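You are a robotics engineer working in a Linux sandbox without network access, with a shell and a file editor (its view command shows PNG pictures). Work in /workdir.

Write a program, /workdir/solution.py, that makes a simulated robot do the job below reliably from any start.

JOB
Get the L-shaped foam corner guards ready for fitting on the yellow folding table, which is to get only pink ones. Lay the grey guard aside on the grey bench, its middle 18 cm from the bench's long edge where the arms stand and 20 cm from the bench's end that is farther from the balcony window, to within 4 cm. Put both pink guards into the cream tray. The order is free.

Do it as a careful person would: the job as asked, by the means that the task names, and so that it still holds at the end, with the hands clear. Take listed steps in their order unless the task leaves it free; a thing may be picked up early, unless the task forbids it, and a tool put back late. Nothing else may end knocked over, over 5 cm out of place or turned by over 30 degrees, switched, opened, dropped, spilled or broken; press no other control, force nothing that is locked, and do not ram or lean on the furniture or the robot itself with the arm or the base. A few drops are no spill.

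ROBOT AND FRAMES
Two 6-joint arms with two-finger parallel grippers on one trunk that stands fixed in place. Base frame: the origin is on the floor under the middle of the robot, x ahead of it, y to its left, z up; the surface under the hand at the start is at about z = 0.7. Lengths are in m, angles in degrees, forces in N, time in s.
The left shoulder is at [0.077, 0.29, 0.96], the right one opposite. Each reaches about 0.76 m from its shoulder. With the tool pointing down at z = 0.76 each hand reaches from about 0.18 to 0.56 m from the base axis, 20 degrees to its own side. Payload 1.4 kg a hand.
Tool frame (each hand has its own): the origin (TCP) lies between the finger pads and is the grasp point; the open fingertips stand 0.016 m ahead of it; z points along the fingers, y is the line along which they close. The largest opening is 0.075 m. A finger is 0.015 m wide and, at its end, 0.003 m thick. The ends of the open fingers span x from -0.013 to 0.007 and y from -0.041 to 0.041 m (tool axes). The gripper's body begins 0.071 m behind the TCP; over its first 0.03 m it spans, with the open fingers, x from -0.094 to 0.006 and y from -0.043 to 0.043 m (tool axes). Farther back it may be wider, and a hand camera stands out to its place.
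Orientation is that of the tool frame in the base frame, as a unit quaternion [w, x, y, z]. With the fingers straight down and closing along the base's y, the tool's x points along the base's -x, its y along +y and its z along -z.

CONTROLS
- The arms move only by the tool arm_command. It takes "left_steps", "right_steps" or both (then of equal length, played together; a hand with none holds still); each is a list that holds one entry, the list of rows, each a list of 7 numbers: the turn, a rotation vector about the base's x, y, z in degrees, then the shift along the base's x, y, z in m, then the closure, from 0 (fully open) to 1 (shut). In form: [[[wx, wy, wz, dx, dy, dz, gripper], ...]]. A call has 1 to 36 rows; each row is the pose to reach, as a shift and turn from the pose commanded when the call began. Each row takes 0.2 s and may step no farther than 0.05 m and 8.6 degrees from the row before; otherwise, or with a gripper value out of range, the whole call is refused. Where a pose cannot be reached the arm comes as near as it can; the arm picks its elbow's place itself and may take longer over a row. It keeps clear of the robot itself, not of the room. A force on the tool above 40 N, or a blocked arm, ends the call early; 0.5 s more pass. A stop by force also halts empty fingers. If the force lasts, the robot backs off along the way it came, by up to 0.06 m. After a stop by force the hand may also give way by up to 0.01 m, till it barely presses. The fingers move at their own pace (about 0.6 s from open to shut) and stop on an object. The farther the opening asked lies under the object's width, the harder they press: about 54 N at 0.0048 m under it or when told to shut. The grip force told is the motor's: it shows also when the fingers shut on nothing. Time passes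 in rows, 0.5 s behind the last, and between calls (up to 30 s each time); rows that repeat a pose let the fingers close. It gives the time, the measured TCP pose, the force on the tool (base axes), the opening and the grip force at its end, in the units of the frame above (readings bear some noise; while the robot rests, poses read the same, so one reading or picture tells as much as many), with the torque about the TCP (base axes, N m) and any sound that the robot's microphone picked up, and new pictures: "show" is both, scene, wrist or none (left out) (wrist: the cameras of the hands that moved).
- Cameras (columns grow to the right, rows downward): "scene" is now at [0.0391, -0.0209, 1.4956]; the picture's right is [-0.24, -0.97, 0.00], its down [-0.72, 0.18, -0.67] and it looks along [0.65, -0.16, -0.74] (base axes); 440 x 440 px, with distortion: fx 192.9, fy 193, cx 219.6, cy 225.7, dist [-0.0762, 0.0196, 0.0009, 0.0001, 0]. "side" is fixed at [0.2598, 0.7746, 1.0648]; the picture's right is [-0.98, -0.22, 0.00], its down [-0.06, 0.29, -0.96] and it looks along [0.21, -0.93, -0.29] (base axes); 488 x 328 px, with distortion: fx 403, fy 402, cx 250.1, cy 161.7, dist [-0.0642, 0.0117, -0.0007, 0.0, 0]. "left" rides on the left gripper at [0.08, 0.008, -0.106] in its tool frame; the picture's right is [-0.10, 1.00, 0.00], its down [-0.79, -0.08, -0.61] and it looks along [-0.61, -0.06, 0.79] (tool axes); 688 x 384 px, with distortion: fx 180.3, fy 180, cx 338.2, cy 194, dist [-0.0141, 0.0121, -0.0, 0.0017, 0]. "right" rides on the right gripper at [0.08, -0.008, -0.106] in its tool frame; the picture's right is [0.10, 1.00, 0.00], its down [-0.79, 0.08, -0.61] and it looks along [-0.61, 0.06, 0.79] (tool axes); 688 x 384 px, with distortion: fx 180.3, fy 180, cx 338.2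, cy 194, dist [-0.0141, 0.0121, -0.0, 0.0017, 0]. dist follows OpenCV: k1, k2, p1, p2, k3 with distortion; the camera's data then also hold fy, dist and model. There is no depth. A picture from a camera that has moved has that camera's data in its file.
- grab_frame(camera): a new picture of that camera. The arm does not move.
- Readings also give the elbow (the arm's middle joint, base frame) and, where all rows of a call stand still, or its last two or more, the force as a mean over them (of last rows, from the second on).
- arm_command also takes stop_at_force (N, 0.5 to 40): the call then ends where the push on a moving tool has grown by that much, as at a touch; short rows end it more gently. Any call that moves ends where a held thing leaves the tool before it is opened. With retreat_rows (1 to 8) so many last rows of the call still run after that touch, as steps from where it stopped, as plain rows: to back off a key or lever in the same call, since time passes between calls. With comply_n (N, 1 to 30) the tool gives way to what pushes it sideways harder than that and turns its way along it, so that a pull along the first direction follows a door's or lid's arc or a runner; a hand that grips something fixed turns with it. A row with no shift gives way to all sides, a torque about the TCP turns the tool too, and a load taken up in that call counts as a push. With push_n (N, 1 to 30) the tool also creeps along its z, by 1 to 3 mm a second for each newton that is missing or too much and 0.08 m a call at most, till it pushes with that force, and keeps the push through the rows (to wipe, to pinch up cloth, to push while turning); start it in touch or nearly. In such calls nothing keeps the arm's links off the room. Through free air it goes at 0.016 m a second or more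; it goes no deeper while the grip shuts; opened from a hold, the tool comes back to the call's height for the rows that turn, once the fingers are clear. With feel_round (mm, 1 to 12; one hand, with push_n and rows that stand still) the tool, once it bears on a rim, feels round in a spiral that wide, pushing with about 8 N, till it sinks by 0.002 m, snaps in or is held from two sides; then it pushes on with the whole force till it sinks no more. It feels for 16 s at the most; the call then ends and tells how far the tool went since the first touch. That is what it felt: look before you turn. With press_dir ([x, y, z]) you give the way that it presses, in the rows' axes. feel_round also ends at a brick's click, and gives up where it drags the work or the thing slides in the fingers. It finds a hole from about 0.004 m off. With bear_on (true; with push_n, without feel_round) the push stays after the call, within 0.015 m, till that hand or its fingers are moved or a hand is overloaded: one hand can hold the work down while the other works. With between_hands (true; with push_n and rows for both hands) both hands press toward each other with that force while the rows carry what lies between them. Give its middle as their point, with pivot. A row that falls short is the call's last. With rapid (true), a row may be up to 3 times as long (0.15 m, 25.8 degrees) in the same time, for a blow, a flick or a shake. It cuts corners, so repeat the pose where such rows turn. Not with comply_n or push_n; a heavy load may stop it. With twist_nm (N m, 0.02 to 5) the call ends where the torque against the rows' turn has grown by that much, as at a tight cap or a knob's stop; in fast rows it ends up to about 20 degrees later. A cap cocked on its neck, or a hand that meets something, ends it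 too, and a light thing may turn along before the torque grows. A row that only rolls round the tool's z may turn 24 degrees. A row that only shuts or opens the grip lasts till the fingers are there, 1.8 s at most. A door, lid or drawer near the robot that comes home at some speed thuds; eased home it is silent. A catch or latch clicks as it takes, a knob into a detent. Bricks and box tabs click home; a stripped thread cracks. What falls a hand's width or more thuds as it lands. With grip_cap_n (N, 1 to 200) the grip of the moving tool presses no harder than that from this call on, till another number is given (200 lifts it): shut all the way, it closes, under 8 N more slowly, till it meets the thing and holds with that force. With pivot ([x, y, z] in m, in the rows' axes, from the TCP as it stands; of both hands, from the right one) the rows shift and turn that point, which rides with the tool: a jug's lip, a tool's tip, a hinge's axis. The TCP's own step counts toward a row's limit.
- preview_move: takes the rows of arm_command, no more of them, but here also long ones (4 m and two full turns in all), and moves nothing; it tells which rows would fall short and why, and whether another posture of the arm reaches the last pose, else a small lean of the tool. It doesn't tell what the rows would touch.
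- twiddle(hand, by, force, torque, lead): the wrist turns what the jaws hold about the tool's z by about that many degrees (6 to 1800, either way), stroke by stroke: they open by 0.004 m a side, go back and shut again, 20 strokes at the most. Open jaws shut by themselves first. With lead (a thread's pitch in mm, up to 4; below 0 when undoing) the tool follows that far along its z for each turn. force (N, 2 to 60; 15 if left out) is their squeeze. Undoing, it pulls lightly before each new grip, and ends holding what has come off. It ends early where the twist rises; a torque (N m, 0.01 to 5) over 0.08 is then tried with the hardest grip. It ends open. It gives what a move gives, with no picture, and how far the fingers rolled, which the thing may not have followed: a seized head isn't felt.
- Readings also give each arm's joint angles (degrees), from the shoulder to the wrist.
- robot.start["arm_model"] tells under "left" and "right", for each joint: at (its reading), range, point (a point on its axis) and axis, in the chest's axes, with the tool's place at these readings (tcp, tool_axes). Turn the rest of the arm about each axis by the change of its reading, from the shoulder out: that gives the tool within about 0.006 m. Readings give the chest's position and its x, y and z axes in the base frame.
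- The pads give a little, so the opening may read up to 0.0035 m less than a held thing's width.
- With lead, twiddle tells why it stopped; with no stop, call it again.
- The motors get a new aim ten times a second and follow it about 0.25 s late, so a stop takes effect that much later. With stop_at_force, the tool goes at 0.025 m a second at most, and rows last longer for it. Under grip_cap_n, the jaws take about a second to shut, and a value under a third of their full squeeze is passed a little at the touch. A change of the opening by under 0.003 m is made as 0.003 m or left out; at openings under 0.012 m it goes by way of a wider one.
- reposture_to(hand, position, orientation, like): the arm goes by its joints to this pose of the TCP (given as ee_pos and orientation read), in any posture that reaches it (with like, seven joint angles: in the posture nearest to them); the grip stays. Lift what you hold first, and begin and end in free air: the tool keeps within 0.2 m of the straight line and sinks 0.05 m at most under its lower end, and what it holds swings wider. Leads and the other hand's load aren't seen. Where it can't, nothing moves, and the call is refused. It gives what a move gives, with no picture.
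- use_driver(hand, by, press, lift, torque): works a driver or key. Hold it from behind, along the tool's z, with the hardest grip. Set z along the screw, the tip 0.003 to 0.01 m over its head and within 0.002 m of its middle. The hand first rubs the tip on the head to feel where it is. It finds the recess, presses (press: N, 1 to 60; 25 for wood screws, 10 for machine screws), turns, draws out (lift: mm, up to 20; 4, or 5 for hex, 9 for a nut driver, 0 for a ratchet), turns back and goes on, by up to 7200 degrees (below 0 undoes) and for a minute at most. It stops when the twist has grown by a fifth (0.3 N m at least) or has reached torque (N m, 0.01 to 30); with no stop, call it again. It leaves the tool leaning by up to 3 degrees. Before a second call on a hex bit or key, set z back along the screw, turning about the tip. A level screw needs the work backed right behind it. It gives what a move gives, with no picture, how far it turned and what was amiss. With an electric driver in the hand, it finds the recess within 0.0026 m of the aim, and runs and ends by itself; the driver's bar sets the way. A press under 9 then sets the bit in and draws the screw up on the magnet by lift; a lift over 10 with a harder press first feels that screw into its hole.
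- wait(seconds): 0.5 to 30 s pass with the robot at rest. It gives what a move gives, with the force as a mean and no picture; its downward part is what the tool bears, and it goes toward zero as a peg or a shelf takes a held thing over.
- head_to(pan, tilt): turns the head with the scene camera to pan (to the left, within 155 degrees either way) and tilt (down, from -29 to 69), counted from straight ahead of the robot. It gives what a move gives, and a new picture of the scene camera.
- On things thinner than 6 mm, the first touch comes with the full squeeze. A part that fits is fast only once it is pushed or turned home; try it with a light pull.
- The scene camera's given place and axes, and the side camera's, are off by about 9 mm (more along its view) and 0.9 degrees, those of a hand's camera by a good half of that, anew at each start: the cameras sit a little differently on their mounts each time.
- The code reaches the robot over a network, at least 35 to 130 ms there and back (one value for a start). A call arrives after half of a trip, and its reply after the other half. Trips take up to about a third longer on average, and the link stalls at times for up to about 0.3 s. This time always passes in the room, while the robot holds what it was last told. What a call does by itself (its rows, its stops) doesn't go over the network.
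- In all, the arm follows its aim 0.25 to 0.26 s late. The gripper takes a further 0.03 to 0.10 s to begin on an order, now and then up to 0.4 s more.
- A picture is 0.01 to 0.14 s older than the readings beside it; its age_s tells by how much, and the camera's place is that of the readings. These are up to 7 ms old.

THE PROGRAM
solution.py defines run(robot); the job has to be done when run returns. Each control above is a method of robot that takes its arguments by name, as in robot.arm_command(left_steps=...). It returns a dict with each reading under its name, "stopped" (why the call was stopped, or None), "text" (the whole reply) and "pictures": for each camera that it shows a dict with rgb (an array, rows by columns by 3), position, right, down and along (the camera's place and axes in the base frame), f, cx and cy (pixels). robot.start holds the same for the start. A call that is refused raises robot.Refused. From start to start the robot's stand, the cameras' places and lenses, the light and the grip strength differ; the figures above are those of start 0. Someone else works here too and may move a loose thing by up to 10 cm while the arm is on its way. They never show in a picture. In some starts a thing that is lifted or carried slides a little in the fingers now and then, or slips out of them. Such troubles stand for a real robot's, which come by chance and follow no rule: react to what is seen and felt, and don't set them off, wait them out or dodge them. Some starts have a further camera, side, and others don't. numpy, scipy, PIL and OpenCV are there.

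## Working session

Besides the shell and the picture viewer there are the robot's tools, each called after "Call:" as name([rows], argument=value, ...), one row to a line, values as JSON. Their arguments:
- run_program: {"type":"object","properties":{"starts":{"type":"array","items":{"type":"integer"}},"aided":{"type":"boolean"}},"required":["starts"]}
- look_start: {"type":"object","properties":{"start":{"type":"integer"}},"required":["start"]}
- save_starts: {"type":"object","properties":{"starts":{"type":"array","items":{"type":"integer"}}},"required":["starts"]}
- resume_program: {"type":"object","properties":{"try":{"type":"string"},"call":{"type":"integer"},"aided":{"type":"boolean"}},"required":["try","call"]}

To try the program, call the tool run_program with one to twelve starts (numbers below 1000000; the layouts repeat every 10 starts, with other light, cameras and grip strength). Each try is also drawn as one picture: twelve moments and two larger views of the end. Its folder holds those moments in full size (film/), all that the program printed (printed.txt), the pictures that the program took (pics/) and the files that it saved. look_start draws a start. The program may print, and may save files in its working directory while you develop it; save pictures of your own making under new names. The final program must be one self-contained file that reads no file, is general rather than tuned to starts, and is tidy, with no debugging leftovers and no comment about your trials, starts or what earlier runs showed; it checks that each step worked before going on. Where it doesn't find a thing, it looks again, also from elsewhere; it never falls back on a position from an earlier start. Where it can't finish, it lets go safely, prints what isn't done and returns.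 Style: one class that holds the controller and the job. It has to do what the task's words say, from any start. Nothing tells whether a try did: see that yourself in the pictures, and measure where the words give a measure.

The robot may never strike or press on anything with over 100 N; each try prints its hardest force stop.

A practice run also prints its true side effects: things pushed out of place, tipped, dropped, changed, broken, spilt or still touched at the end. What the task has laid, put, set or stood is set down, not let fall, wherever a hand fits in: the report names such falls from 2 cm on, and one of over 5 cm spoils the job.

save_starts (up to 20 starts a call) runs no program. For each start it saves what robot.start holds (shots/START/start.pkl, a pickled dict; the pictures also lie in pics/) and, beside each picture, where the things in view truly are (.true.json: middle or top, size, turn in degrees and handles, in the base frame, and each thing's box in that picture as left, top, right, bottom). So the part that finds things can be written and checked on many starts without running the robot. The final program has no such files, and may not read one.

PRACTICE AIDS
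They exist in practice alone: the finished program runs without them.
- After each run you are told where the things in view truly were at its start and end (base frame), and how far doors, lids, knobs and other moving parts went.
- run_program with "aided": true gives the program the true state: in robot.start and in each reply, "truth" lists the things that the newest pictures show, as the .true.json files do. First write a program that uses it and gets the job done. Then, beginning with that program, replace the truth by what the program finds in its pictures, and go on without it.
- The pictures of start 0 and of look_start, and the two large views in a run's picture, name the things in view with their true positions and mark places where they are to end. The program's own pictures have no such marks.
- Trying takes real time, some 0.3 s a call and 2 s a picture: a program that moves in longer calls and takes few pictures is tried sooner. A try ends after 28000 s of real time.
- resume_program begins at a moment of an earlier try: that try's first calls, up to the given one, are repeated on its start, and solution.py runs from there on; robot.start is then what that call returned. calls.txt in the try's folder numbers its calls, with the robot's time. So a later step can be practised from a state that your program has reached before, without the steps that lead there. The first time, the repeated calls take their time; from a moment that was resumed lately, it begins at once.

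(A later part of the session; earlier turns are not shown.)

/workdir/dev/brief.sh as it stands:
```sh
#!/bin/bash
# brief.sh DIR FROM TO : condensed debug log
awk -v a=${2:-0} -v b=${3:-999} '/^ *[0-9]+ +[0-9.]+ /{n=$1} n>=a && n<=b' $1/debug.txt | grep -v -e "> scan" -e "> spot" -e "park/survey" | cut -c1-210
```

```bash
cd /workdir; sed -n 420,950p dev/core.py
```

```text
        self.bench = self.tray = self.grey = None
        self.pinks = []
        for pan, tilt in HEAD_VIEWS:
            if len(self.guards()) < 3:
                self.look_with_head(pan, tilt)
        for hand, along in HAND_VIEWS:
            if len(self.guards()) < 3 and self.bench is not None:
                self.look_with_hand(hand, along)

    # The hand cameras

    def calibrate(self, hand):
        """Find how the camera sits on the hand, from its own fingertips seen against the light cloth."""
        side = 1 if hand == "left" else -1
        self.gap[hand] = PICK_OPEN
        self.mount[hand] = np.zeros(3)
        for back, heading in ((0.05, 0.1), (0.02, -0.1)):
            place = np.array([self.bench[0] - back, side * 0.1, TOP + 0.2])
            self.move(hand, [(place, self.tool_axes(-side * heading, 30))], 0.045, show="wrist")
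            place, axes = self.tool(hand)
            view = self.make_view(self.reading["pictures"][hand], 0)
            upright, origin = np.array([1, -1, -1]), (TOP + FINGERTIP[0, 2]) * UP
            view.update(eye=(view["eye"] - place) @ axes * upright + origin, axes=(axes * upright).T @ view["axes"])
            shape = [finger * upright + origin - TOP * UP for finger in self.finger_pair(hand, FINGERTIP)]
            quality, pose, view = self.scan(view, np.zeros(3), self.outline(view, shape, "fingers"), (0.006, 0.006, 0, 0.007, 0, 0))
            if quality > 0.5:
                self.mount[hand] = -np.r_[pose[:2], view["rise"]] * upright
                return

    def finger_pair(self, hand, finger):
        finger = finger + [0, self.reading[hand + "_opening"] / 2, 0]
        return [finger, finger * [1, -1, 1]]

    def hand_view(self, hand):
        place, axes = self.tool(hand)
        view = dict(self.make_view(self.reading["pictures"][hand], axes @ self.mount.get(hand, np.zeros(3))), pivot=place)
        return self.masked(view, ~self.cover(view, [place + part @ axes.T for part in self.finger_pair(hand, FINGER) + [PALM]], 4))

    def unhidden_outline(self, view, shape, kind, guess, tray):
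        """Like outline, less what the tray's walls hide of a guard that lies at guess."""
        def outline(pose):
            points, tangents = self.contour(view, shape, pose)
            room = self.wall_distance(tray, guess, self.cast(view, self.stand(np.r_[guess[:2], pose[2]], points), TOP + RIM))
            keep = room >= min(0.003, np.median(room))
            return points[keep], tangents[keep], *CONTRAST[kind]
        return outline

    def sight_guard(self, hand, kind, guess, doubt, others, shift=0):
        """The pose of a guard lying flat and the rise of its grip, as this hand has to aim at them, or None."""
        view = self.without(self.hand_view(hand), [other + shift for other in others])
        outlines = [self.unhidden_outline(view, self.tipped_shape(over), kind, guess, self.tray + shift) for over in (0, 1)]
        fits = [(*self.scan(view, guess, outlines[over], (doubt, doubt, 10 * doubt, 0.006, 0.04, 0.04)), over) for over in (0, 1)]
        quality, pose, view, over = max(fits, key=lambda fit: fit[0])
        return (pose, view["rise"] - 0.004 * over) if quality > 0.55 else None

    def sight_leaning(self, hand, kind, guess, others):
        """Like sight_guard for a guard that is tilted, and how far its upper leg, which counts as leg 1, is raised.

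        That leg is to be taken above the tray's rim.
        """
        view = self.add_features(self.without(self.hand_view(hand), others))
        tips = STANDING if self.open_room(guess, others) > 0.03 else STANDING + LEANING
        shapes = [self.tipped_shape(over, *np.radians(tip)) for over in (0, 1) for tip in tips]
        found = [(*self.search(view, shape, kind, guess, (0.04, 0.04), turns), shape) for shape in shapes for turns in np.split(AROUND, 4)]
        fits = [(*self.scan(view, pose, self.outline(view, shape, kind), (0.005, 0.005, 0.1, 0.006, 0.04, 0.04)), shape)
                for _, pose, shape in sorted(found, key=lambda option: -option[0])[:16]]
        quality, pose, view, shape = max(fits, key=lambda fit: fit[0])
        if quality < 0.5:
            return None
        root, tip = max((self.stand(pose, leg).reshape(2, -1, 3).mean(1) for leg in shape), key=lambda ends: ends[1, 2])
        held, turn = 0.25 * root + 0.75 * tip, np.arctan2(tip[1] - root[1], tip[0] - root[0]) - np.pi / 4
        place, raised = held[:2] - self.to_world([0, 0, turn], GRIP_AT[None])[0], held[2] - TOP - TALL / 2
        return np.r_[place, turn], view["rise"] + max(raised, OVER_RIM), raised

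    def sight_tray(self, hand, guess, held, others):
        """The tray's pose as this hand has to aim at it while it holds a guard, or None if it is not near the guess."""
        view = self.without(self.hand_view(hand), others)
        lifted = self.tool(hand)[0][2] - TOP - GRIP_HEIGHT
        view = self.masked(view, ~self.silhouette(view, [part + lifted * UP for part in self.guard_shape], held, 8))
        outline = self.outline(view, self.box_shape(TRAY, RIM), "tray")
        fits = [self.scan(view, guess + [x, y, 0], outline, (0.01, 0.01, 0.04, 0.005, 0.04, 0.04))
                for x in (0, -0.055, 0.055) for y in (0, -0.055, 0.055)]
        quality, pose, _ = fits[0]
        rival = max((fit[0] for fit in fits if self.apart(fit[1], pose) > 0.02), default=0)
        return pose if quality > max(0.6, rival) and self.apart(pose, guess) < 0.03 else None

    # Reach

    @staticmethod
    def arm_geometry(start, hand):
        model = start["arm_model"][hand]
        point, axis = np.array(model["point"]) + start["chest position"], np.array(model["axis"])
        wrist = point[5] + axis[5] * ((point[6] - point[5]) @ axis[5])
        fore, link = point[4] - point[3], wrist - point[4]
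        bend = np.arccos(fore @ link / np.linalg.norm(fore) / np.linalg.norm(link))
        return dict(
            base=np.r_[point[0, :2], point[1, 2]], shoulder=np.linalg.norm(point[1, :2] - point[0, :2]),
            upper=np.linalg.norm(point[3] - point[1]), fore=np.linalg.norm(fore), link=np.linalg.norm(link),
            wrist=np.array(model["tool_axes"]) @ (wrist - start["chest position"] - model["tcp"]),
            bend=bend + np.radians(model["range"][4][1] - model["at"][4]), roll=np.radians(model["range"][6][1]))

    @staticmethod
    def tool_axes(heading, lean):
        heading, lean = np.broadcast_arrays(heading, np.radians(lean))
        ahead = np.stack([np.cos(heading), np.sin(heading), np.zeros(heading.shape)], -1)
        c, s = np.cos(lean)[..., None], np.sin(lean)[..., None]
        return np.stack([-c * ahead - s * UP, np.cross(UP, ahead), s * ahead - c * UP], -1)

    def grip_pose(self, pose, grip, lift=0):
        _, leg, flip, lean = grip
        xy = self.to_world(pose, (GRIP_AT * [1, leg])[None])[..., 0, :]
        place = np.concatenate([xy, np.full(xy.shape[:-1] + (1,), TOP + GRIP_HEIGHT + lift)], -1)
        return place, self.tool_axes(pose[..., 2] + leg * np.pi / 4 + flip * np.pi, lean)

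    def reach_margin(self, hand, place, axes):
        """How far, in metres or their like, the arm stays from its full stretch and its wrist's limits."""
        arm = self.arms[hand]
        wrist = place + axes @ arm["wrist"] - arm["base"]
        radius = np.linalg.norm(wrist[..., :2], axis=-1)
        out = wrist * [1, 1, 0] / radius[..., None]
        pitch = np.arctan2(axes[..., 2, 2], (axes[..., 2] * out).sum(-1))
        ahead = radius - arm["shoulder"] - arm["link"] * np.cos(pitch)
        rise = wrist[..., 2] - arm["link"] * np.sin(pitch)
        span = np.hypot(ahead, rise)
        corner = np.arccos(np.clip((span ** 2 + arm["fore"] ** 2 - arm["upper"] ** 2) / (2 * span * arm["fore"]), -1, 1))
        bend = np.arctan2(rise, ahead) - corner - pitch
        side = np.cross(UP, out)
        roll = np.arctan2((axes[..., 0] * side).sum(-1), (axes[..., 1] * side).sum(-1))
        return np.minimum.reduce([arm["upper"] + arm["fore"] - 0.006 - span, span - 0.2,
                                  0.15 * (arm["bend"] - bend), 0.1 * (arm["roll"] - np.abs(roll))])

    def grip_margin(self, pose, grip):
        return np.minimum(*[self.reach_margin(grip[0], *self.grip_pose(pose, grip, lift)) for lift in (0, CARRY)])

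    # Planning

    def clearance(self, poses, points, others):
        spots = self.to_world(poses, points)
        gaps = [self.wall_distance(self.tray, poses, spots)] + [self.guard_distance(other, spots) for other in others]
        return np.minimum.reduce(gaps).min(-1)

    def pose_grid(self, frame, xs, ys, turns=24):
        grid = np.stack(np.meshgrid(xs, ys, np.arange(turns) * 2 * np.pi / turns), -1).reshape(-1, 3)
        return np.c_[self.to_world(frame, grid[:, :2]), grid[:, 2] + frame[2]]

    def tray_spots(self, others):
        """Free poses in the tray and their merit; the first guard keeps to one side to leave room."""
        poses = self.pose_grid(self.tray, np.arange(-0.045, 0.046, 0.005), np.arange(-0.055, 0.056, 0.005))
        room = self.clearance(poses, self.guard_outline, others)
        keep = (self.box_distance(self.tray, TRAY, self.to_world(poses, self.guard_outline)).max(-1) < 0) & (room > 0.004)
        first = not any(self.in_tray(other) for other in others)
        merit = 4 * np.minimum(room, 0.015) + (0.6 * self.apart(poses, self.tray) if first else np.minimum(room, 0.03))
        return poses[keep], merit[keep]

    def open_room(self, poses, others):
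        """How far a guard at these poses keeps from the other guards and outside the tray."""
        outside = self.box_distance(self.tray, TRAY, self.to_world(poses, self.guard_outline)).min(-1)
        return np.minimum(self.clearance(poses, self.guard_outline, others), outside)

    def bench_room(self, poses, others):
        inside = -self.box_distance(self.bench, BENCH, self.to_world(poses, self.guard_outline)).max(-1)
        return np.minimum(self.open_room(poses, others), inside - 0.015)

    def relay_spots(self, guard, others):
        poses = self.pose_grid(self.bench, np.arange(-0.09, 0.091, 0.015), np.arange(-0.5, 0.5, 0.02), 12)
        room = self.bench_room(poses, others)
        return poses[room > 0.005], (np.minimum(room, 0.04) - 0.02 * self.apart(poses, guard))[room > 0.005]

    def aside_spots(self, others):
        offsets = np.arange(-0.025, 0.026, 0.005)
        poses = self.pose_grid(self.aside(), offsets, offsets)
        room, miss = self.bench_room(poses, others), self.apart(poses, self.aside())
        keep = (room > 0.005) & (miss < ASIDE_TOLERANCE - 0.002)
        return poses[keep], 2 * (np.minimum(room, 0.015) - miss)[keep]

    def finger_marks(self, grip, gap, depth=1.0):
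        """Where the fingers stand round a guard, in its frame, with this share of their tapered ends let down."""
        place, axes = self.grip_pose(np.zeros(3), grip)
        finger = np.vstack([FINGERTIP[:3], FINGERTIP[:3] + depth * (FINGERTIP[3:] - FINGERTIP[:3])]) + [0, gap / 2, 0]
        return (place + np.vstack([finger, finger * [1, -1, 1]]) @ axes.T)[:, :2]

    def ease(self, poses, grip, gap, others):
        """Merit of a grip at these poses: reach to spare and room for the fingers."""
        room = self.clearance(poses, self.finger_marks(grip, gap), others)
        reach = self.grip_margin(poses, grip)
        return np.where(reach > 0, np.minimum(reach, 0.025) + 2 * np.minimum(room, 0.015), -np.inf)

    def pick_ease(self, poses, grip, others):
        cost = LEAN_COST[grip[3]] + 0.005 * grip[2] + 0.02 * self.failed[1:].count(grip[:2])
        return self.ease(poses, grip, PICK_OPEN, others) - cost

    def best_spot(self, spots, grip, guard, others):
        poses, merit = spots
        if not len(poses):
            return -np.inf, None
        turn = self.turned(poses, guard)
        score = np.where(turn < 1.9, merit + self.ease(poses, grip, DROP_OPEN, others) - 0.004 * turn, -np.inf)
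        return score.max(), poses[score.argmax()]

    def best_move(self, guard, spots, grips, others):
        """The best way to set a guard on one of the spots with a single grip, as (merit, grip, spot)."""
        moves = [(-np.inf, None, None)]
        for grip in grips:
            ease = self.pick_ease(guard, grip, others)
            if np.isfinite(ease):
                merit, spot = self.best_spot(spots, grip, guard, others)
                moves.append((ease + merit, grip, spot))
        return max(moves, key=lambda move: move[0])

    def plan(self, guard, spots, others):
        """A grip and where to set the guard down: on one of the spots, or on the way there for a better grip."""
        direct = self.best_move(guard, spots, self.grips, others)
        poses, merit = self.relay_spots(guard, others)
        onward = np.max([self.pick_ease(poses, grip, others) + self.best_spot(spots, grip, guard, others)[0] for grip in self.grips], 0)
        if direct[0] < onward.max() - 0.035:
            better = onward > direct[0] + 0.02
            relay = self.best_move(guard, (poses[better], (onward + merit)[better]), self.grips, others)
            if np.isfinite(relay[0]):
                return relay[1:]
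        return direct[1:]

    def route(self, guard, spot, others):
        """The two halves of a carry, as lists of (pose, lift).

        The guard goes high only to pass the rim or another guard, so that elsewhere a slip is no long fall.
        """
        poses = np.linspace(guard, np.r_[spot[:2], np.unwrap([guard[2], spot[2]])[1]], 60)
        tight = np.flatnonzero(self.open_room(poses, others) < 0.018)
        if not len(tight):
            return [(guard, CARRY_LOW)], [(spot, CARRY_LOW)]
        first, last = poses[tight[[0, -1]]]
        before = [(guard, CARRY_LOW), (first, CARRY_LOW)] if tight[0] > 0 else []
        after = [(last, CARRY_LOW), (spot, CARRY_LOW)] if tight[-1] < len(poses) - 1 else []
        return before + [(first, CARRY)], [(last, CARRY)] + after

    # Motion

    def tool(self, hand):
        w, x, y, z = self.reading[hand + "_orientation"]
        return np.array(self.reading[hand + "_ee_pos"]), Rotation.from_quat([x, y, z, w]).as_matrix()

    def move(self, hand, path, step, **options):
        """Go through the (place, axes) of path in steps of this length; False if the move was stopped."""
        stops = [self.aim[hand]]
        for place, axes in path:
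            start, facing = stops[-1]
            turn = Rotation.from_matrix(axes @ facing.T).as_rotvec()
            count = int(np.ceil(max(1, np.linalg.norm(place - start) / step, np.degrees(np.linalg.norm(turn)) / 7)))
            stops += [(start + share * (place - start), Rotation.from_rotvec(share * turn).as_matrix() @ facing)
                      for share in np.arange(1, count) / count] + [(place, axes)]
        return all(self.send(hand, stops[first:first + 35], **options) for first in range(1, len(stops), 35))

    def send(self, hand, stops, **options):
        origin, facing = self.aim[hand]
        rows = [[*Rotation.from_matrix(axes @ facing.T).as_rotvec(degrees=True), *(place - origin), 1 - self.gap[hand] / FULL_OPEN]
                for place, axes in stops + stops[-1:]]
        self.reading = self.robot.arm_command(**{hand + "_steps": [np.array(rows).tolist()]}, **options)
        self.aim[hand] = self.tool(hand) if self.reading["stopped"] else stops[-1]
        return not self.reading["stopped"]

    def settle(self, hand, place, axes, step=0.015, **options):
        """Move so that the measured tool, which trails its command, comes to the place."""
        return self.move(hand, [(place + self.aim[hand][0] - self.tool(hand)[0], axes)], step, **options)

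    def set_gap(self, hand, gap, **options):
        self.gap[hand] = gap
        self.move(hand, [self.aim[hand]] * 2, 1, **options)

    def park(self, hand):
        """Go straight up from among the things, opening wide over the rim so that none stays wedged, then to the robot's side."""
        side = 1 if hand == "left" else -1
        home = np.array([0.22, side * 0.55, TOP + 0.25])
        place, axes = self.aim[hand]
        if np.linalg.norm(place - home) < 0.01:
            return
        path = [(home, self.tool_axes(side * np.radians(55), 15))]
        if place[2] < TOP + 0.09:
            clear = np.r_[place[:2], max(place[2], TOP + 0.07)], axes
            self.move(hand, [clear], 0.02)
            self.gap[hand] = PICK_OPEN
            self.move(hand, [clear] * 3 + [(np.r_[place[:2], TOP + 0.1], axes)], 0.02)
        if place[2] < TOP + 0.13:
            path.insert(0, (np.r_[place[:2] + 0.12 * (self.arms[hand]["base"] - place)[:2], TOP + 0.14], axes))
        self.move(hand, path, 0.045)

    # The job

    def holding(self, hand):
        lost = "left the tool" in (self.reading["stopped"] or "")
        return self.gap[hand] == 0 and not lost and HELD[0] < self.reading[hand + "_opening"] < HELD[1]

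    def let_go(self, hand, gap):
        self.set_gap(hand, gap)
        if self.reading[hand + "_opening"] < gap - 0.006:
            self.set_gap(hand, gap)

    def hover(self, guard, grip):
        """Bring the open hand over a guard and take a picture."""
        hand = grip[0]
        self.gap[hand] = PICK_OPEN
        place, axes = self.grip_pose(guard, grip)
        back = (self.arms[hand]["base"] - place) * [1, 1, 0]
        back /= np.linalg.norm(back)
        return (self.move(hand, [(place + 0.12 * UP + 0.05 * back, axes)], 0.045)
                and self.move(hand, [(place + 0.08 * UP + 0.02 * back, axes)], 0.03, show="wrist"))

    def close_in(self, kind, guard, grip, others):
        """Come down over a guard, looking twice. Gives what sight_guard gives, or None if it is not where expected."""
        hand = grip[0]
        seen = self.sight_guard(hand, kind, guard, 0.018, others)
        if seen is None:
            return None
        pose, rise = seen
        offset = self.head_offset + (pose - guard) * [1, 1, 0]
        if np.linalg.norm(offset) < 0.045:
            self.head_offset = offset
        if self.apart(pose, guard) > (0.045 if self.failed else 0.025) or self.turned(pose, guard) > 0.6:
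            return None
        if self.grip_margin(pose, grip) < -0.004 or not self.settle(hand, *self.grip_pose(pose, grip, 0.038 + rise), show="wrist"):
            return None
        seen = self.sight_guard(hand, kind, pose, 0.006, others, (pose - guard) * [1, 1, 0])
        return seen if seen is not None and self.apart(seen[0], pose) < 0.015 else None

    def line_up(self, pose, grip, rise):
        """Come down to just over the rim in short steps, which take up the joints' friction; True if right above the grip."""
        for _ in range(3):
            for lift in (0.05, 0.04, 0.03, 0.02, 0.012, 0.004):
                place, axes = self.grip_pose(pose, grip, rise + OVER_RIM + lift)
                if not self.settle(grip[0], place, axes):
                    return False
            if self.apart(self.tool(grip[0])[0], place) < 0.0025:
                return True
        return False

    def pick(self, pose, grip, rise):
        """Lower the hand, correct its place once, and close it; it shuts fully only on something as thick as a guard."""
        hand = grip[0]
        place, axes = self.grip_pose(pose, grip, rise)
        for overshoot in (0, 0.003):
            free = self.settle(hand, place + overshoot * UP, axes)
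            miss = np.linalg.norm(self.tool(hand)[0] - place)
            if not (free and 0.004 < miss < 0.013):
                break
        if free and miss < 0.01:
            self.set_gap(hand, PINCH, grip_cap_n=GRIP_FORCE)
            if PINCH + 0.003 < self.reading[hand + "_opening"] < HELD[1]:
                self.gap[hand] = 0
            else:
                self.let_go(hand, PICK_OPEN)
        return self.holding(hand)

    def carry(self, way, grip, rise, shift=0, **options):
        """Take a guard through the (pose, lift) of way; True if it arrives in the fingers."""
        path = [self.grip_pose(pose + shift, grip, rise + lift) for pose, lift in way]
        return self.holding(grip[0]) and self.move(grip[0], path, 0.025, **options) and self.holding(grip[0])

    def set_down(self, pose, grip, rise):
        """Lower the guard in stages and let go; True if it stayed in the fingers all the way down.

        A guard that touches early turns in the fingers, which changes their opening; it is pushed no farther.
        """
        hand = grip[0]
        level = TOP + GRIP_HEIGHT + rise
        for lift in (max(self.tool(hand)[0][2] - level - 0.025, 0), 0, 0):
            if not self.holding(hand):
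                break
            width = self.reading[hand + "_opening"]
            self.settle(hand, *self.grip_pose(pose, grip, lift + rise))
            touched = lift == 0 and abs(self.reading[hand + "_opening"] - width) > 0.003
            if touched or self.tool(hand)[0][2] < level + 0.004:
                break
        arrived = self.holding(hand) and self.tool(hand)[0][2] < level + 0.016
        self.let_go(hand, DROP_OPEN)
        return arrived

    def aim_into_tray(self, hand, spot, shift, others):
        """Where to lower a guard held over its spot in the tray, or None if the tray has to be found anew."""
        tray = self.sight_tray(hand, self.tray + shift, spot + shift, [other + shift for other in others])
        if tray is None:
            return spot + shift if len(self.failed) > 1 else None
        return np.r_[self.to_world(tray, self.to_local(self.tray, spot[None, :2]))[0], spot[2] + tray[2] - self.tray[2]]

    def topple(self, pose, grip):
        """Stroke over a guard that stands on one leg, with the fingertips just higher than it will lie."""
        self.gap[grip[0]] = PINCH
        for distance, lift in ((-0.045, 0.045), (-0.045, 0.02), (-0.045, 0.006), (-0.045, 0), (-0.015, 0), (0.01, 0), (0.035, 0)):
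            if not self.settle(grip[0], *self.grip_pose(self.advanced(pose, distance), grip, STROKE + lift)):
                return

    def lay_flat(self, hand, kind, guess, others):
        """Push a standing guard over where it has room; else move the tilted guard to the open bench."""
        seen = self.sight_leaning(hand, kind, guess, others)
        if seen is None:
            return
        pose, rise, raised = seen
        grips, flat = [grip for grip in self.grips if grip[:2] == (hand, 1)], self.advanced(pose, ROLL * raised)
        in_place = raised > OVER_RIM and self.bench_room(flat, others) > 0
        spots = (flat[None], np.zeros(1)) if in_place else self.relay_spots(pose, others)
        _, grip, spot = self.best_move(pose, spots, grips, others)
        if not (grip and self.hover(pose, grip)):
            return
        if in_place:
            self.topple(pose, grip)
        elif self.settle(hand, *self.grip_pose(pose, grip, 0.038 + rise)) and self.pick(pose, grip, rise):
            foot = self.advanced(spot, -ROLL * raised)
            carried = all(self.carry(half, grip, rise) for half in self.route(pose, foot, others))
            self.set_down(foot if carried else pose, grip, rise - 0.006)

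    def pull_clear(self, guard, grip, rise, shift, others):
        """Take a crowded guard by its top, with a fingertip in the gap beside it, and draw it into the open."""
        marks, steps = self.finger_marks(grip, PICK_OPEN, 0.4), np.linspace(-1, 1, 31)
        entries, ends = (self.pose_grid(guard, span * steps, span * steps, 1) for span in (0.016, 0.03))
        play = max(self.clearance(guard, self.guard_outline, others), -0.005)
        room = np.minimum(self.clearance(entries, marks, others) - play, self.guard_distance(guard, self.to_world(entries, marks)).min(-1))
        best = np.argmax(np.minimum(room, 0.008) - 0.1 * self.apart(entries, guard))
        merit = np.minimum(self.clearance(ends, self.guard_outline, others), 0.025) + self.ease(ends, grip, PICK_OPEN, others)
        merit -= 0.1 * self.apart(ends, guard) + np.maximum(self.box_distance(self.bench, BENCH, ends[:, :2]) + 0.05, 0)
        entry, way = entries[best] + shift, ends[merit.argmax()] - guard
        if room[best] > 0 and self.line_up(entry, grip, rise) and self.pick(entry, grip, rise + SHALLOW):
            for pose, lift in ((entry, 0.012), (entry + way, 0.012), (entry + way, 0.002)):
                if self.holding(grip[0]):
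                    self.settle(grip[0], *self.grip_pose(pose, grip, rise + SHALLOW + lift), 0.01)
            self.let_go(grip[0], DROP_OPEN)

    def transfer(self, kind, guard, grip, spot, others):
        """Move one guard; True if it was set down on the spot. Whatever goes amiss, the hand ends empty."""
        hand = grip[0]
        if hand not in self.mount:
            self.calibrate(hand)
        if not self.hover(guard, grip):
            return False
        look = "grey in tray" if kind == "grey" and self.box_distance(self.tray, TRAY, guard[:2]) < 0.015 else kind
        seen = self.close_in(look, guard, grip, others)
        if seen is None:
            if self.failed:
                self.lay_flat(hand, look, guard, others)
            return False
        pose, rise = seen
        shift, into_tray, target = (pose - guard) * [1, 1, 0], self.in_tray(spot), None
        room = self.clearance(pose - shift, self.finger_marks(grip, PICK_OPEN), others)
        if room < 0.006:
            self.pull_clear(pose - shift, grip, rise, shift, others)
            return False
        if not ((room > 0.012 or self.line_up(pose, grip, rise)) and self.pick(pose, grip, rise)):
            return False
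        up, over = self.route(pose - shift, spot, others)
        if self.carry(up, grip, rise, shift) and self.carry(over, grip, rise, shift, show="wrist" if into_tray else "none"):
            target = self.aim_into_tray(hand, spot, shift, others) if into_tray else spot + shift
        if target is None:
            self.carry([(pose, CARRY)], grip, rise)
        if not self.set_down(pose if target is None else target, grip, rise):
            self.slipped[kind] = others
            return False
        if guard is self.fallen(kind):
            del self.slipped[kind]
        elif kind in self.slipped:
            self.slipped[kind] = [guard if target is None else spot]
        return target is not None

    def guards(self):
        return self.pinks + ([] if self.grey is None else [self.grey])

    def open_moves(self):
        """The guards that are not in their places, as (kind, pose), the next to be moved first."""
        moves = [("pink", pink) for pink in sorted(self.pinks, key=lambda pink: self.apart(pink, self.tray)) if not self.in_tray(pink)]
        if self.grey is not None and self.apart(self.grey, self.aside()) > ASIDE_TOLERANCE:
            moves.insert(0, ("grey", self.grey))
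        return moves

    def fallen(self, kind):
        """The guard of this kind that slipped and was not set down anew, or None: the one farthest from where the others lie."""
        guards = [guard for guard in self.guards() if kind in self.slipped and (guard is self.grey) == (kind == "grey")]
        return max(guards, key=lambda guard: min((self.apart(guard, other) for other in self.slipped[kind]), default=0), default=None)

    def next_move(self):
        """Plan the next move. A guard that slipped is taken up again, wherever it fell, to be set down properly."""
        moves = self.open_moves()
        if len(self.failed) < 2 * PATIENCE:
            fallen = [(kind, guard) for kind in self.slipped if (guard := self.fallen(kind)) is not None]
            moves = fallen + [(kind, guard) for kind, guard in moves if guard is not self.fallen(kind)]
        if len(self.failed) >= PATIENCE:
            moves.reverse()
        for kind, guard in moves:
            others = [other for other in self.guards() if other is not guard]
            grip, spot = self.plan(guard, self.aside_spots(others) if kind == "grey" else self.tray_spots(others), others)
            if grip:
                return kind, guard, grip, spot, others
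        return None

    def work(self):
        self.window = self.find_window()
        self.survey()
        for _ in range(ROUNDS):
            move = None if self.tray is None else self.next_move()
            if move is None:
                break
            self.failed = [] if self.transfer(*move) else self.failed + [move[2][:2]]
            self.survey()

    def give_up(self):
        """Set down what a hand still holds, right below it, and draw the hands back."""
        for hand, (place, axes) in self.aim.items():
            if self.gap[hand] == 0:
                self.move(hand, [(np.r_[place[:2], TOP + GRIP_HEIGHT], axes)], 0.015)
                self.let_go(hand, DROP_OPEN)
            self.park(hand)

    def report(self):
        if self.tray is None:
            print("Not done: the bench or the tray was not found.")
            return
        problems = [f"the {kind} guard at {np.round(guard[:2], 2)} is not in its place" for kind, guard in self.open_moves()]
        problems += ["the grey guard was not found"] * (self.grey is None) + ["a pink guard was not found"] * (2 - len(self.pinks))
        problems += [f"a {kind} guard that slipped was not set down anew" for kind in self.slipped]
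        print("Not done: " + "; ".join(problems) + "." if problems else "Done: the grey guard lies aside and both pink guards are in the tray.")

    def run(self):
        try:
            self.work()
        except (self.robot.Refused, ValueError, cv2.error) as error:
            print("Stopped early:", error)
            with suppress(self.robot.Refused):
                self.give_up()
        self.report()


def run(robot):
    GuardSorter(robot).run()
```

```bash
cd /workdir; dev/brief.sh runs/064_start145 0 84 | grep -v truth | cut -c1-330
```

```text
  1   82.0 head_to {'pan': 90, 'tilt': 0}
  2   85.2 head_to {'pan': -90, 'tilt': 0}
      > find_window 1
  3   87.3 head_to {'pan': -8, 'tilt': 55}
      > survey bench [0.4693 0.0669 0.1] tray [0.4949 -0.1210 0.3] grey [0.5054 -0.3194 7.4] pinks ([0.5186 0.2397 0.4], [0.4500 -0.0779 203.6]) offset [0. 0. 0.]
      > next_move (pink, [0.4500 -0.0779 203.6], (right, 1, 1, 25), [0.4543 0.0668 210.1])
  4   99.1 calibrate/transfer    right  [ 0.416  -0.0987  0.9013] [-4.8, -3.1, -0.2] 0.0658 0.1 
      > calibrate [ 2.4  1.2 -5.9]
  5  102.4 hover/transfer        right  [ 0.4043 -0.1267  0.8468] [-3.0, -0.9, 1.2] 0.0658 0.1 
  6  103.6 hover/transfer        right  [ 0.4308 -0.115   0.8085] [-4.3, -1.3, 1.8] 0.0658 0.0 
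      > sight_guard guess [0.4500 -0.0779 203.6] -> ([0.4396 -0.0813 207.3], 0.003)
  7  105.7 close_in/transfer     right  [ 0.4423 -0.1087  0.766 ] [-6.7, -2.5, 2.6] 0.0658 0.1 
      > sight_guard guess [0.4396 -0.0813 207.3] -> ([0.4372 -0.0809 206.3], 0.008)
  8  107.9 line_up/pull_clear    right  [ 0.4417 -0.1143  0.8041] [-0.7, -0.1, -2.8] 0.0658 0.2 
  9  108.8 line_up/pull_clear    right  [ 0.447  -0.1121  0.8081] [-0.7, -0.6, -2.0] 0.0658 0.0 
 10  109.8 line_up/pull_clear    right  [ 0.4502 -0.1113  0.8037] [-1.1, 1.0, 1.3] 0.0658 0.1 
 11  111.0 line_up/pull_clear    right  [ 0.4445 -0.1139  0.7822] [0.6, 0.5, 1.4] 0.0658 0.0 
 12  112.0 line_up/pull_clear    right  [ 0.4455 -0.1129  0.7764] [0.2, 0.3, 2.0] 0.0658 0.1 
 13  113.0 line_up/pull_clear    right  [ 0.4442 -0.1141  0.7668] [-1.3, -0.2, 2.0] 0.0658 0.0 
      > line_up True aim [ 0.445  -0.1135  0.7328]
 14  114.2 pick/pull_clear       right  [ 0.4457 -0.1134  0.7449] [0.0, 0.1, 1.6] 0.0658 0.1 
 15  118.7 set_gap/pick          right  [ 0.4454 -0.1145  0.7426] [-0.3, -0.1, 0.1] 0.0129 0.1 stopped in row 3 (right hand): the held thing left the tool; the commanded pose is now the measured one
     TEXT ['stopped in row 3 (right hand): the held thing left the tool; the commanded pose is now the measured one']
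 16  120.3 set_gap/let_go        right  [ 0.4453 -0.1141  0.7428] [-0.5, -0.2, -0.2] 0.0665 0.0 
      > pick False aim [ 0.445  -0.1135  0.7438]
      > pull_clear [0.4500 -0.0779 206.3]
      > transfer slipped True
 20  129.3 head_to {'pan': -8, 'tilt': 55}
      > survey bench [0.4586 0.0631 0.1] tray [0.4837 -0.1240 0.5] grey [0.4944 -0.3222 7.6] pinks ([0.5065 0.2356 1.3], [0.4375 -0.0856 180.6]) offset [-10.  -3.   0.]
      > next_move (pink, [0.4375 -0.0856 180.6], (right, -1, 0, 25), [0.4136 0.0630 150.1])
 21  141.7 hover/transfer        right  [ 0.2907 -0.3528  0.9054] [-3.9, -0.5, -2.2] 0.0665 0.2 
     TEXT ['right hand out of reach, approached as far as the arm can: row 11 (row 11: joint 6 at its end (1 is at the shoulder); short by 0.004 m and 1.0 degrees']
 22  142.5 hover/transfer        right  [ 0.2947 -0.3516  0.9012] [-0.5, -0.9, 1.2] 0.0665 0.0 
     TEXT ['right hand out of reach, approached as far as the arm can: row 1 (row 1: joint 6 at its end (1 is at the shoulder); short by 0.017 m and 0.0 degrees)']
      > sight_guard guess [0.4375 -0.0856 180.6] -> None
      > sight_leaning guess [0.4375 -0.0856 180.6] -> None
      > transfer slipped True
     TEXT ['right hand out of reach, approached as far as the arm can: row 20 (row 20: joint 4 at its end (1 is at the shoulder); short by 0.018 m and 6.0 degrees']
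 24  158.5 head_to {'pan': -8, 'tilt': 55}
      > survey bench [0.4588 0.0636 0.1] tray [0.4833 -0.1243 0.4] grey [0.4950 -0.3230 7.7] pinks ([0.5080 0.2366 2.5], [0.4372 -0.0845 181.3]) offset [-10.  -3.   0.]
      > next_move (pink, [0.4372 -0.0845 181.3], (left, -1, 1, 25), [0.4438 0.0636 210.1])
 25  171.1 calibrate/transfer    left   [0.4054 0.1021 0.9021] [-5.9, 4.7, -1.2] 0.0658 0.0 
      > calibrate [1.2 2.9 3.3]
 26  173.5 hover/transfer        left   [ 0.3912 -0.022   0.849 ] [-3.4, 3.7, 0.1] 0.0658 0.1 
 27  174.7 hover/transfer        left   [ 0.4106 -0.0421  0.8073] [-4.3, 3.7, 0.3] 0.0658 0.1 
      > sight_guard guess [0.4372 -0.0845 181.3] -> ([0.4438 -0.1044 191.6], -0.005)
 28  177.2 close_in/transfer     left   [ 0.4319 -0.0837  0.7605] [-5.1, 3.9, 1.8] 0.0658 0.0 
      > sight_guard guess [0.4438 -0.1044 191.6] -> ([0.4464 -0.0971 189.7], -0.004)
      > pull_clear [0.4372 -0.0845 189.7]
      > transfer slipped True
 32  185.6 head_to {'pan': -8, 'tilt': 55}
      > survey bench [0.4657 0.0439 0.1] tray [0.4897 -0.1448 0.7] grey [0.5023 -0.3426 7.8] pinks ([0.5138 0.2156 1.1], [0.4445 -0.1045 180.3]) offset [ -4. -23.   0.]
      > next_move (pink, [0.4445 -0.1045 180.3], (right, 1, 1, 25), [0.4507 0.0439 180.1])
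 33  198.5 hover/transfer        right  [ 0.3174 -0.2856  0.9015] [-2.9, -0.2, 0.1] 0.0665 0.1 
 34  199.7 hover/transfer        right  [ 0.3466 -0.2739  0.8622] [-2.5, -0.9, 0.8] 0.0665 0.0 
      > sight_guard guess [0.4445 -0.1045 180.3] -> ([0.4464 -0.1010 179.2], 0.002)
 35  203.7 close_in/transfer     right  [ 0.4345 -0.1271  0.767 ] [-3.8, -1.2, 1.2] 0.0665 0.0 
      > sight_guard guess [0.4464 -0.1010 179.2] -> ([0.4371 -0.0901 180.6], 0.012)
 36  206.1 line_up/pull_clear    right  [ 0.4376 -0.1233  0.8081] [-0.9, 0.0, -2.0] 0.0665 0.0 
 37  207.1 line_up/pull_clear    right  [ 0.4386 -0.1222  0.8089] [-2.1, -1.0, -1.4] 0.0665 0.0 
 38  208.1 line_up/pull_clear    right  [ 0.4435 -0.1203  0.8088] [1.4, 0.2, 0.8] 0.0665 0.2 
 39  209.3 line_up/pull_clear    right  [ 0.438  -0.1228  0.7888] [0.8, 1.3, 2.1] 0.0665 0.1 
 40  210.2 line_up/pull_clear    right  [ 0.4395 -0.1232  0.7808] [-0.5, 0.1, 3.5] 0.0665 0.0 
 41  211.2 line_up/pull_clear    right  [ 0.4379 -0.1224  0.7715] [0.7, -1.0, 2.1] 0.0665 0.0 
      > line_up True aim [ 0.4385 -0.1228  0.737 ]
 42  212.4 pick/pull_clear       right  [ 0.4396 -0.1216  0.7481] [0.4, 0.2, 1.6] 0.0665 0.1 
 43  216.8 set_gap/pick          right  [ 0.4378 -0.1232  0.7457] [-1.4, -0.1, 0.7] 0.0129 0.0 
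 44  218.4 set_gap/let_go        right  [ 0.4381 -0.1234  0.7457] [-1.3, 0.7, 1.4] 0.0658 0.0 
      > pick False aim [ 0.4385 -0.1228  0.748 ]
      > pull_clear [0.4445 -0.1045 180.6]
      > transfer slipped True
 48  227.2 head_to {'pan': -8, 'tilt': 55}
      > survey bench [0.4674 0.0461 0.1] tray [0.4857 -0.1412 0.3] grey [0.5038 -0.3398 8.0] pinks ([0.5166 0.2191 0.9], [0.4352 -0.0978 191.9]) offset [ -2. -20.   0.]
      > next_move (pink, [0.4352 -0.0978 191.9], (left, -1, 1, 25), [0.4374 0.0461 180.1])
 49  237.6 hover/transfer        left   [ 0.3864 -0.0365  0.8483] [-5.5, 6.4, 0.0] 0.0658 0.0 
 50  238.8 hover/transfer        left   [ 0.4041 -0.057   0.8092] [-3.7, 3.5, 0.4] 0.0658 0.0 
      > sight_guard guess [0.4352 -0.0978 191.9] -> None
      > sight_leaning guess [0.4352 -0.0978 191.9] -> ([0.4197 -0.0799 44.8], 0.035, 0.034)
 51  248.9 hover/lay_flat        left   [ 0.3744 -0.0198  0.8413] [3.4, -3.1, -0.6] 0.0658 0.1 
 52  250.1 hover/lay_flat        left   [ 0.3936 -0.0393  0.809 ] [-3.8, 2.7, 0.3] 0.0658 0.0 
 53  251.3 lay_flat/transfer     left   [ 0.4114 -0.055   0.7989] [-1.1, 0.5, 1.4] 0.0658 0.2 
 54  252.7 pick/lay_flat         left   [ 0.4111 -0.0561  0.7635] [0.2, -1.1, 1.4] 0.0658 0.0 
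 55  257.1 set_gap/pick          left   [ 0.4095 -0.0557  0.7609] [-1.8, 1.7, 0.5] 0.0123 0.1 
 56  258.5 set_gap/let_go        left   [ 0.4096 -0.0554  0.7608] [-1.9, 1.2, 1.0] 0.0655 0.0 
      > pick False aim [ 0.4095 -0.0545  0.7602]
      > transfer slipped True
 60  267.8 head_to {'pan': -8, 'tilt': 55}
      > survey bench [0.4674 0.0467 0.1] tray [0.4836 -0.1419 1.0] grey [0.5037 -0.3390 8.0] pinks ([0.5171 0.2203 -0.4], [0.4359 -0.1126 183.0]) offset [ -2. -20.   0.]
      > next_move (pink, [0.5171 0.2203 -0.4], (left, 1, 0, 25), [0.4224 0.0466 0.1])
 61  274.7 hover/transfer        left   [0.4777 0.2499 0.8486] [-4.4, 1.3, 0.2] 0.0655 0.1 
 62  275.9 hover/transfer        left   [0.5062 0.2463 0.8078] [-4.8, 1.3, 0.3] 0.0655 0.1 
      > sight_guard guess [0.5171 0.2203 -0.4] -> ([0.5183 0.2284 3.0], 0.002)
 63  278.1 close_in/transfer     left   [0.5271 0.2532 0.7663] [-5.3, 0.7, 1.6] 0.0655 0.1 
      > sight_guard guess [0.5183 0.2284 3.0] -> ([0.5175 0.2279 3.4], 0.001)
 64  280.1 pick/transfer         left   [0.5323 0.2547 0.7307] [-0.2, 0.7, 1.2] 0.0655 0.0 
 65  281.1 pick/transfer         left   [0.5254 0.2554 0.7243] [1.2, -1.4, 1.6] 0.0655 0.1 
 66  285.2 set_gap/pick          left   [0.5253 0.2557 0.7234] [1.1, -0.6, 0.8] 0.0269 4.5 
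      > pick True aim [0.5266 0.2537 0.7258]
 67  286.3 carry/transfer        left   [0.5239 0.256  0.7523] [-3.2, 0.6, -2.4] 0.0255 4.9 
 68  289.3 carry/transfer        left   [0.4366 0.0786 0.7643] [0.9, 0.3, 1.2] 0.0203 5.3 
 69  291.1 set_down/transfer     left   [0.4375 0.0819 0.7452] [0.5, 0.3, 3.1] 0.0171 4.6 
 70  292.3 set_down/transfer     left   [0.4377 0.0805 0.7442] [-1.7, 3.0, 11.9] 0.0171 11.8 
 71  293.5 set_down/transfer     left   [0.4411 0.0766 0.74  ] [-1.4, 2.8, 16.9] 0.0112 5.9 
 72  295.4 set_gap/let_go        left   [0.4424 0.0781 0.7429] [0.4, 0.6, 2.0] 0.0458 0.0 
      > transfer slipped True
 76  303.4 head_to {'pan': -8, 'tilt': 55}
      > survey bench [0.4687 0.0563 0.1] tray [0.4845 -0.1340 0.7] grey [0.5059 -0.3312 8.0] pinks ([0.4266 0.1107 79.7], [0.4359 -0.1044 185.1]) offset [ -1. -12.   0.]
      > next_move (pink, [0.4359 -0.1044 185.1], (right, 1, 1, 25), [0.4393 -0.4037 180.1])
 77  313.9 hover/transfer        right  [ 0.3115 -0.2879  0.9021] [0.9, -1.5, 0.6] 0.0658 0.1 
 78  315.1 hover/transfer        right  [ 0.3413 -0.2747  0.8646] [-2.3, 0.1, 1.6] 0.0658 0.0 
      > sight_guard guess [0.4359 -0.1044 185.1] -> ([0.4369 -0.1023 193.5], -0.004)
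 79  319.1 close_in/transfer     right  [ 0.4304 -0.1302  0.7584] [-3.6, -2.1, 1.3] 0.0658 0.1 
      > sight_guard guess [0.4369 -0.1023 193.5] -> None
      > transfer slipped True
 83  328.8 head_to {'pan': -8, 'tilt': 55}
      > survey bench [0.4698 0.0562 0.1] tray [0.4855 -0.1316 0.7] grey [0.5061 -0.3292 8.2] pinks ([0.4286 0.1136 84.3], [0.4375 -0.1034 182.9]) offset [  0. -10.   0.]
      > next_move (pink, [0.4375 -0.1034 182.9], (right, 1, 1, 25), [0.4405 -0.4239 120.1])
 84  338.7 hover/transfer        right  [ 0.3117 -0.2847  0.9026] [-1.6, -0.3, -0.7] 0.0658 0.1 
```

```bash
cd /workdir; cat dev/wrap.py; cat dev/memory.py; cat dev/brief.sh; ls runs/064_start145
```

```text
# ---- development wrapper ----
import pickle, sys, time as _time
_log = []
_dbg = None


def _p(*a):
    print(*a, file=_dbg, flush=True)


class _Robot:
    def __init__(self, robot):
        self._r = robot
        self.start = robot.start
        self.Refused = robot.Refused

    def __getattr__(self, name):
        def call(**kw):
            stack = []
            f = sys._getframe(1)
            while f and len(stack) < 6:
                if f.f_code.co_name not in ("<genexpr>", "send", "move", "call", "wrapped", "run", "settle"): stack.append(f.f_code.co_name)
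                f = f.f_back
            r = getattr(self._r, name)(**kw)
            tag = "/".join(stack[:2])
            _log.append((tag, dict(r), None))
            for h in ("left", "right"):
                if h + "_steps" in kw:
                    _p(f"{len(_log):3d} {r['t']:6.1f} {tag:22s}{h:6s}", np.round(r[h + "_ee_pos"], 4), r[h + "_force"], r[h + "_opening"], r[h + "_grip_force"], r["stopped"] or "")
            if name != "arm_command": _p(f"{len(_log):3d} {r['t']:6.1f} {name}", kw)
            extra = [l for l in r["text"].split("\n") if not l.startswith(("t:", "left_", "right_", "chest", "head", "truth")) and "joints allow" not in l]
            if extra: _p("     TEXT", [e[:150] for e in extra])
            if "truth" in r and name == "head_to":
                for t in r["truth"]:
                    if "guard" in t["name"] and "yaw" in t: _p("      truth", t["name"], t.get("centre"), round(t["yaw"] + 90, 1), t["tilt"])
            return r
        return call


def _fmt(x):
    if isinstance(x, np.ndarray) and x.shape == (3,): return f"[{x[0]:.4f} {x[1]:.4f} {np.degrees(x[2]):.1f}]"
    if isinstance(x, (tuple, list)): return "(" + ", ".join(_fmt(y) for y in x) + ")"
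    if isinstance(x, dict): return f"rise {1000 * x['rise']:.1f}" if "rise" in x else "{}"
    if isinstance(x, (float, np.floating)): return f"{x:.3f}"
    return str(x)


def _trace(name, show=lambda self, a, r: _fmt(r)):
    inner = getattr(GuardSorter, name)

    def wrapped(self, *a, **k):
        state = dict(bench=self.bench, tray=self.tray, grey=self.grey, pinks=list(self.pinks), mount=dict(self.mount), offset=self.head_offset, n=len(_log))
        r = inner(self, *a, **k)
        if name in ("sight_guard", "sight_tray", "transfer", "survey"): _events.append((name, state, a, r))
        _p("      >", name, show(self, a, r))
        return r
    setattr(GuardSorter, name, wrapped)


_events = []


def run(robot):
    global _dbg
    _dbg = open("debug.txt", "w")
    _trace("scan")
    _trace("find_window")
    _trace("spot", lambda s, a, r: a[2] + " " + _fmt(r))
    _trace("sight_guard", lambda s, a, r: "guess " + _fmt(a[2]) + " -> " + _fmt(r))
    _trace("sight_tray", lambda s, a, r: "guess " + _fmt(a[1]) + " -> " + _fmt(r))
    _trace("sight_leaning", lambda s, a, r: "guess " + _fmt(a[2]) + " -> " + _fmt(r))
    _trace("pull_clear", lambda s, a, r: _fmt(a[0]))
    _trace("line_up", lambda s, a, r: f"{r} aim {np.round(s.grip_pose(a[0], a[1], a[2])[0], 4)}")
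    _trace("pick", lambda s, a, r: f"{r} aim {np.round(s.grip_pose(a[0], a[1], a[2])[0], 4)}")
    _trace("calibrate", lambda s, a, r: np.round(s.mount[a[0]] * 1000, 1))
    _trace("next_move", lambda s, a, r: _fmt(r and r[:4]))
    _trace("transfer", lambda s, a, r: f"slipped {bool(s.slipped)}")
    _trace("survey", lambda s, a, r: f"bench {_fmt(s.bench)} tray {_fmt(s.tray)} grey {_fmt(s.grey)} pinks {_fmt(s.pinks)} offset {np.round(s.head_offset * 1000)}")
    try:
        GuardSorter(_Robot(robot)).run()
    finally:
        pickle.dump([("start", dict(robot.start), None)] + _log, open("log.pkl", "wb"))
        pickle.dump(_events, open("events.pkl", "wb"))


# ---- resumed runs only: the memory of the slip that came just before the resumed moment ----
_survey = GuardSorter.survey
_KIND = "pink"


def _first_survey(self):
    _survey(self)
    if not hasattr(self, "_once"):
        self._once = True
        fallen = self.grey if _KIND == "grey" else min(self.pinks, key=lambda p: self.apart(p, self.tray))
        self.slipped = {_KIND: [g for g in self.guards() if g is not fallen]}
        self.failed = [("left", 1)]


GuardSorter.survey = _first_survey
#!/bin/bash
# brief.sh DIR FROM TO : condensed debug log
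awk -v a=${2:-0} -v b=${3:-999} '/^ *[0-9]+ +[0-9.]+ /{n=$1} n>=a && n<=b' $1/debug.txt | grep -v -e "> scan" -e "> spot" -e "park/survey" | cut -c1-210
calls.txt
debug.txt
events.pkl
film
film.png
log.pkl
pics
printed.txt
solution.py
```

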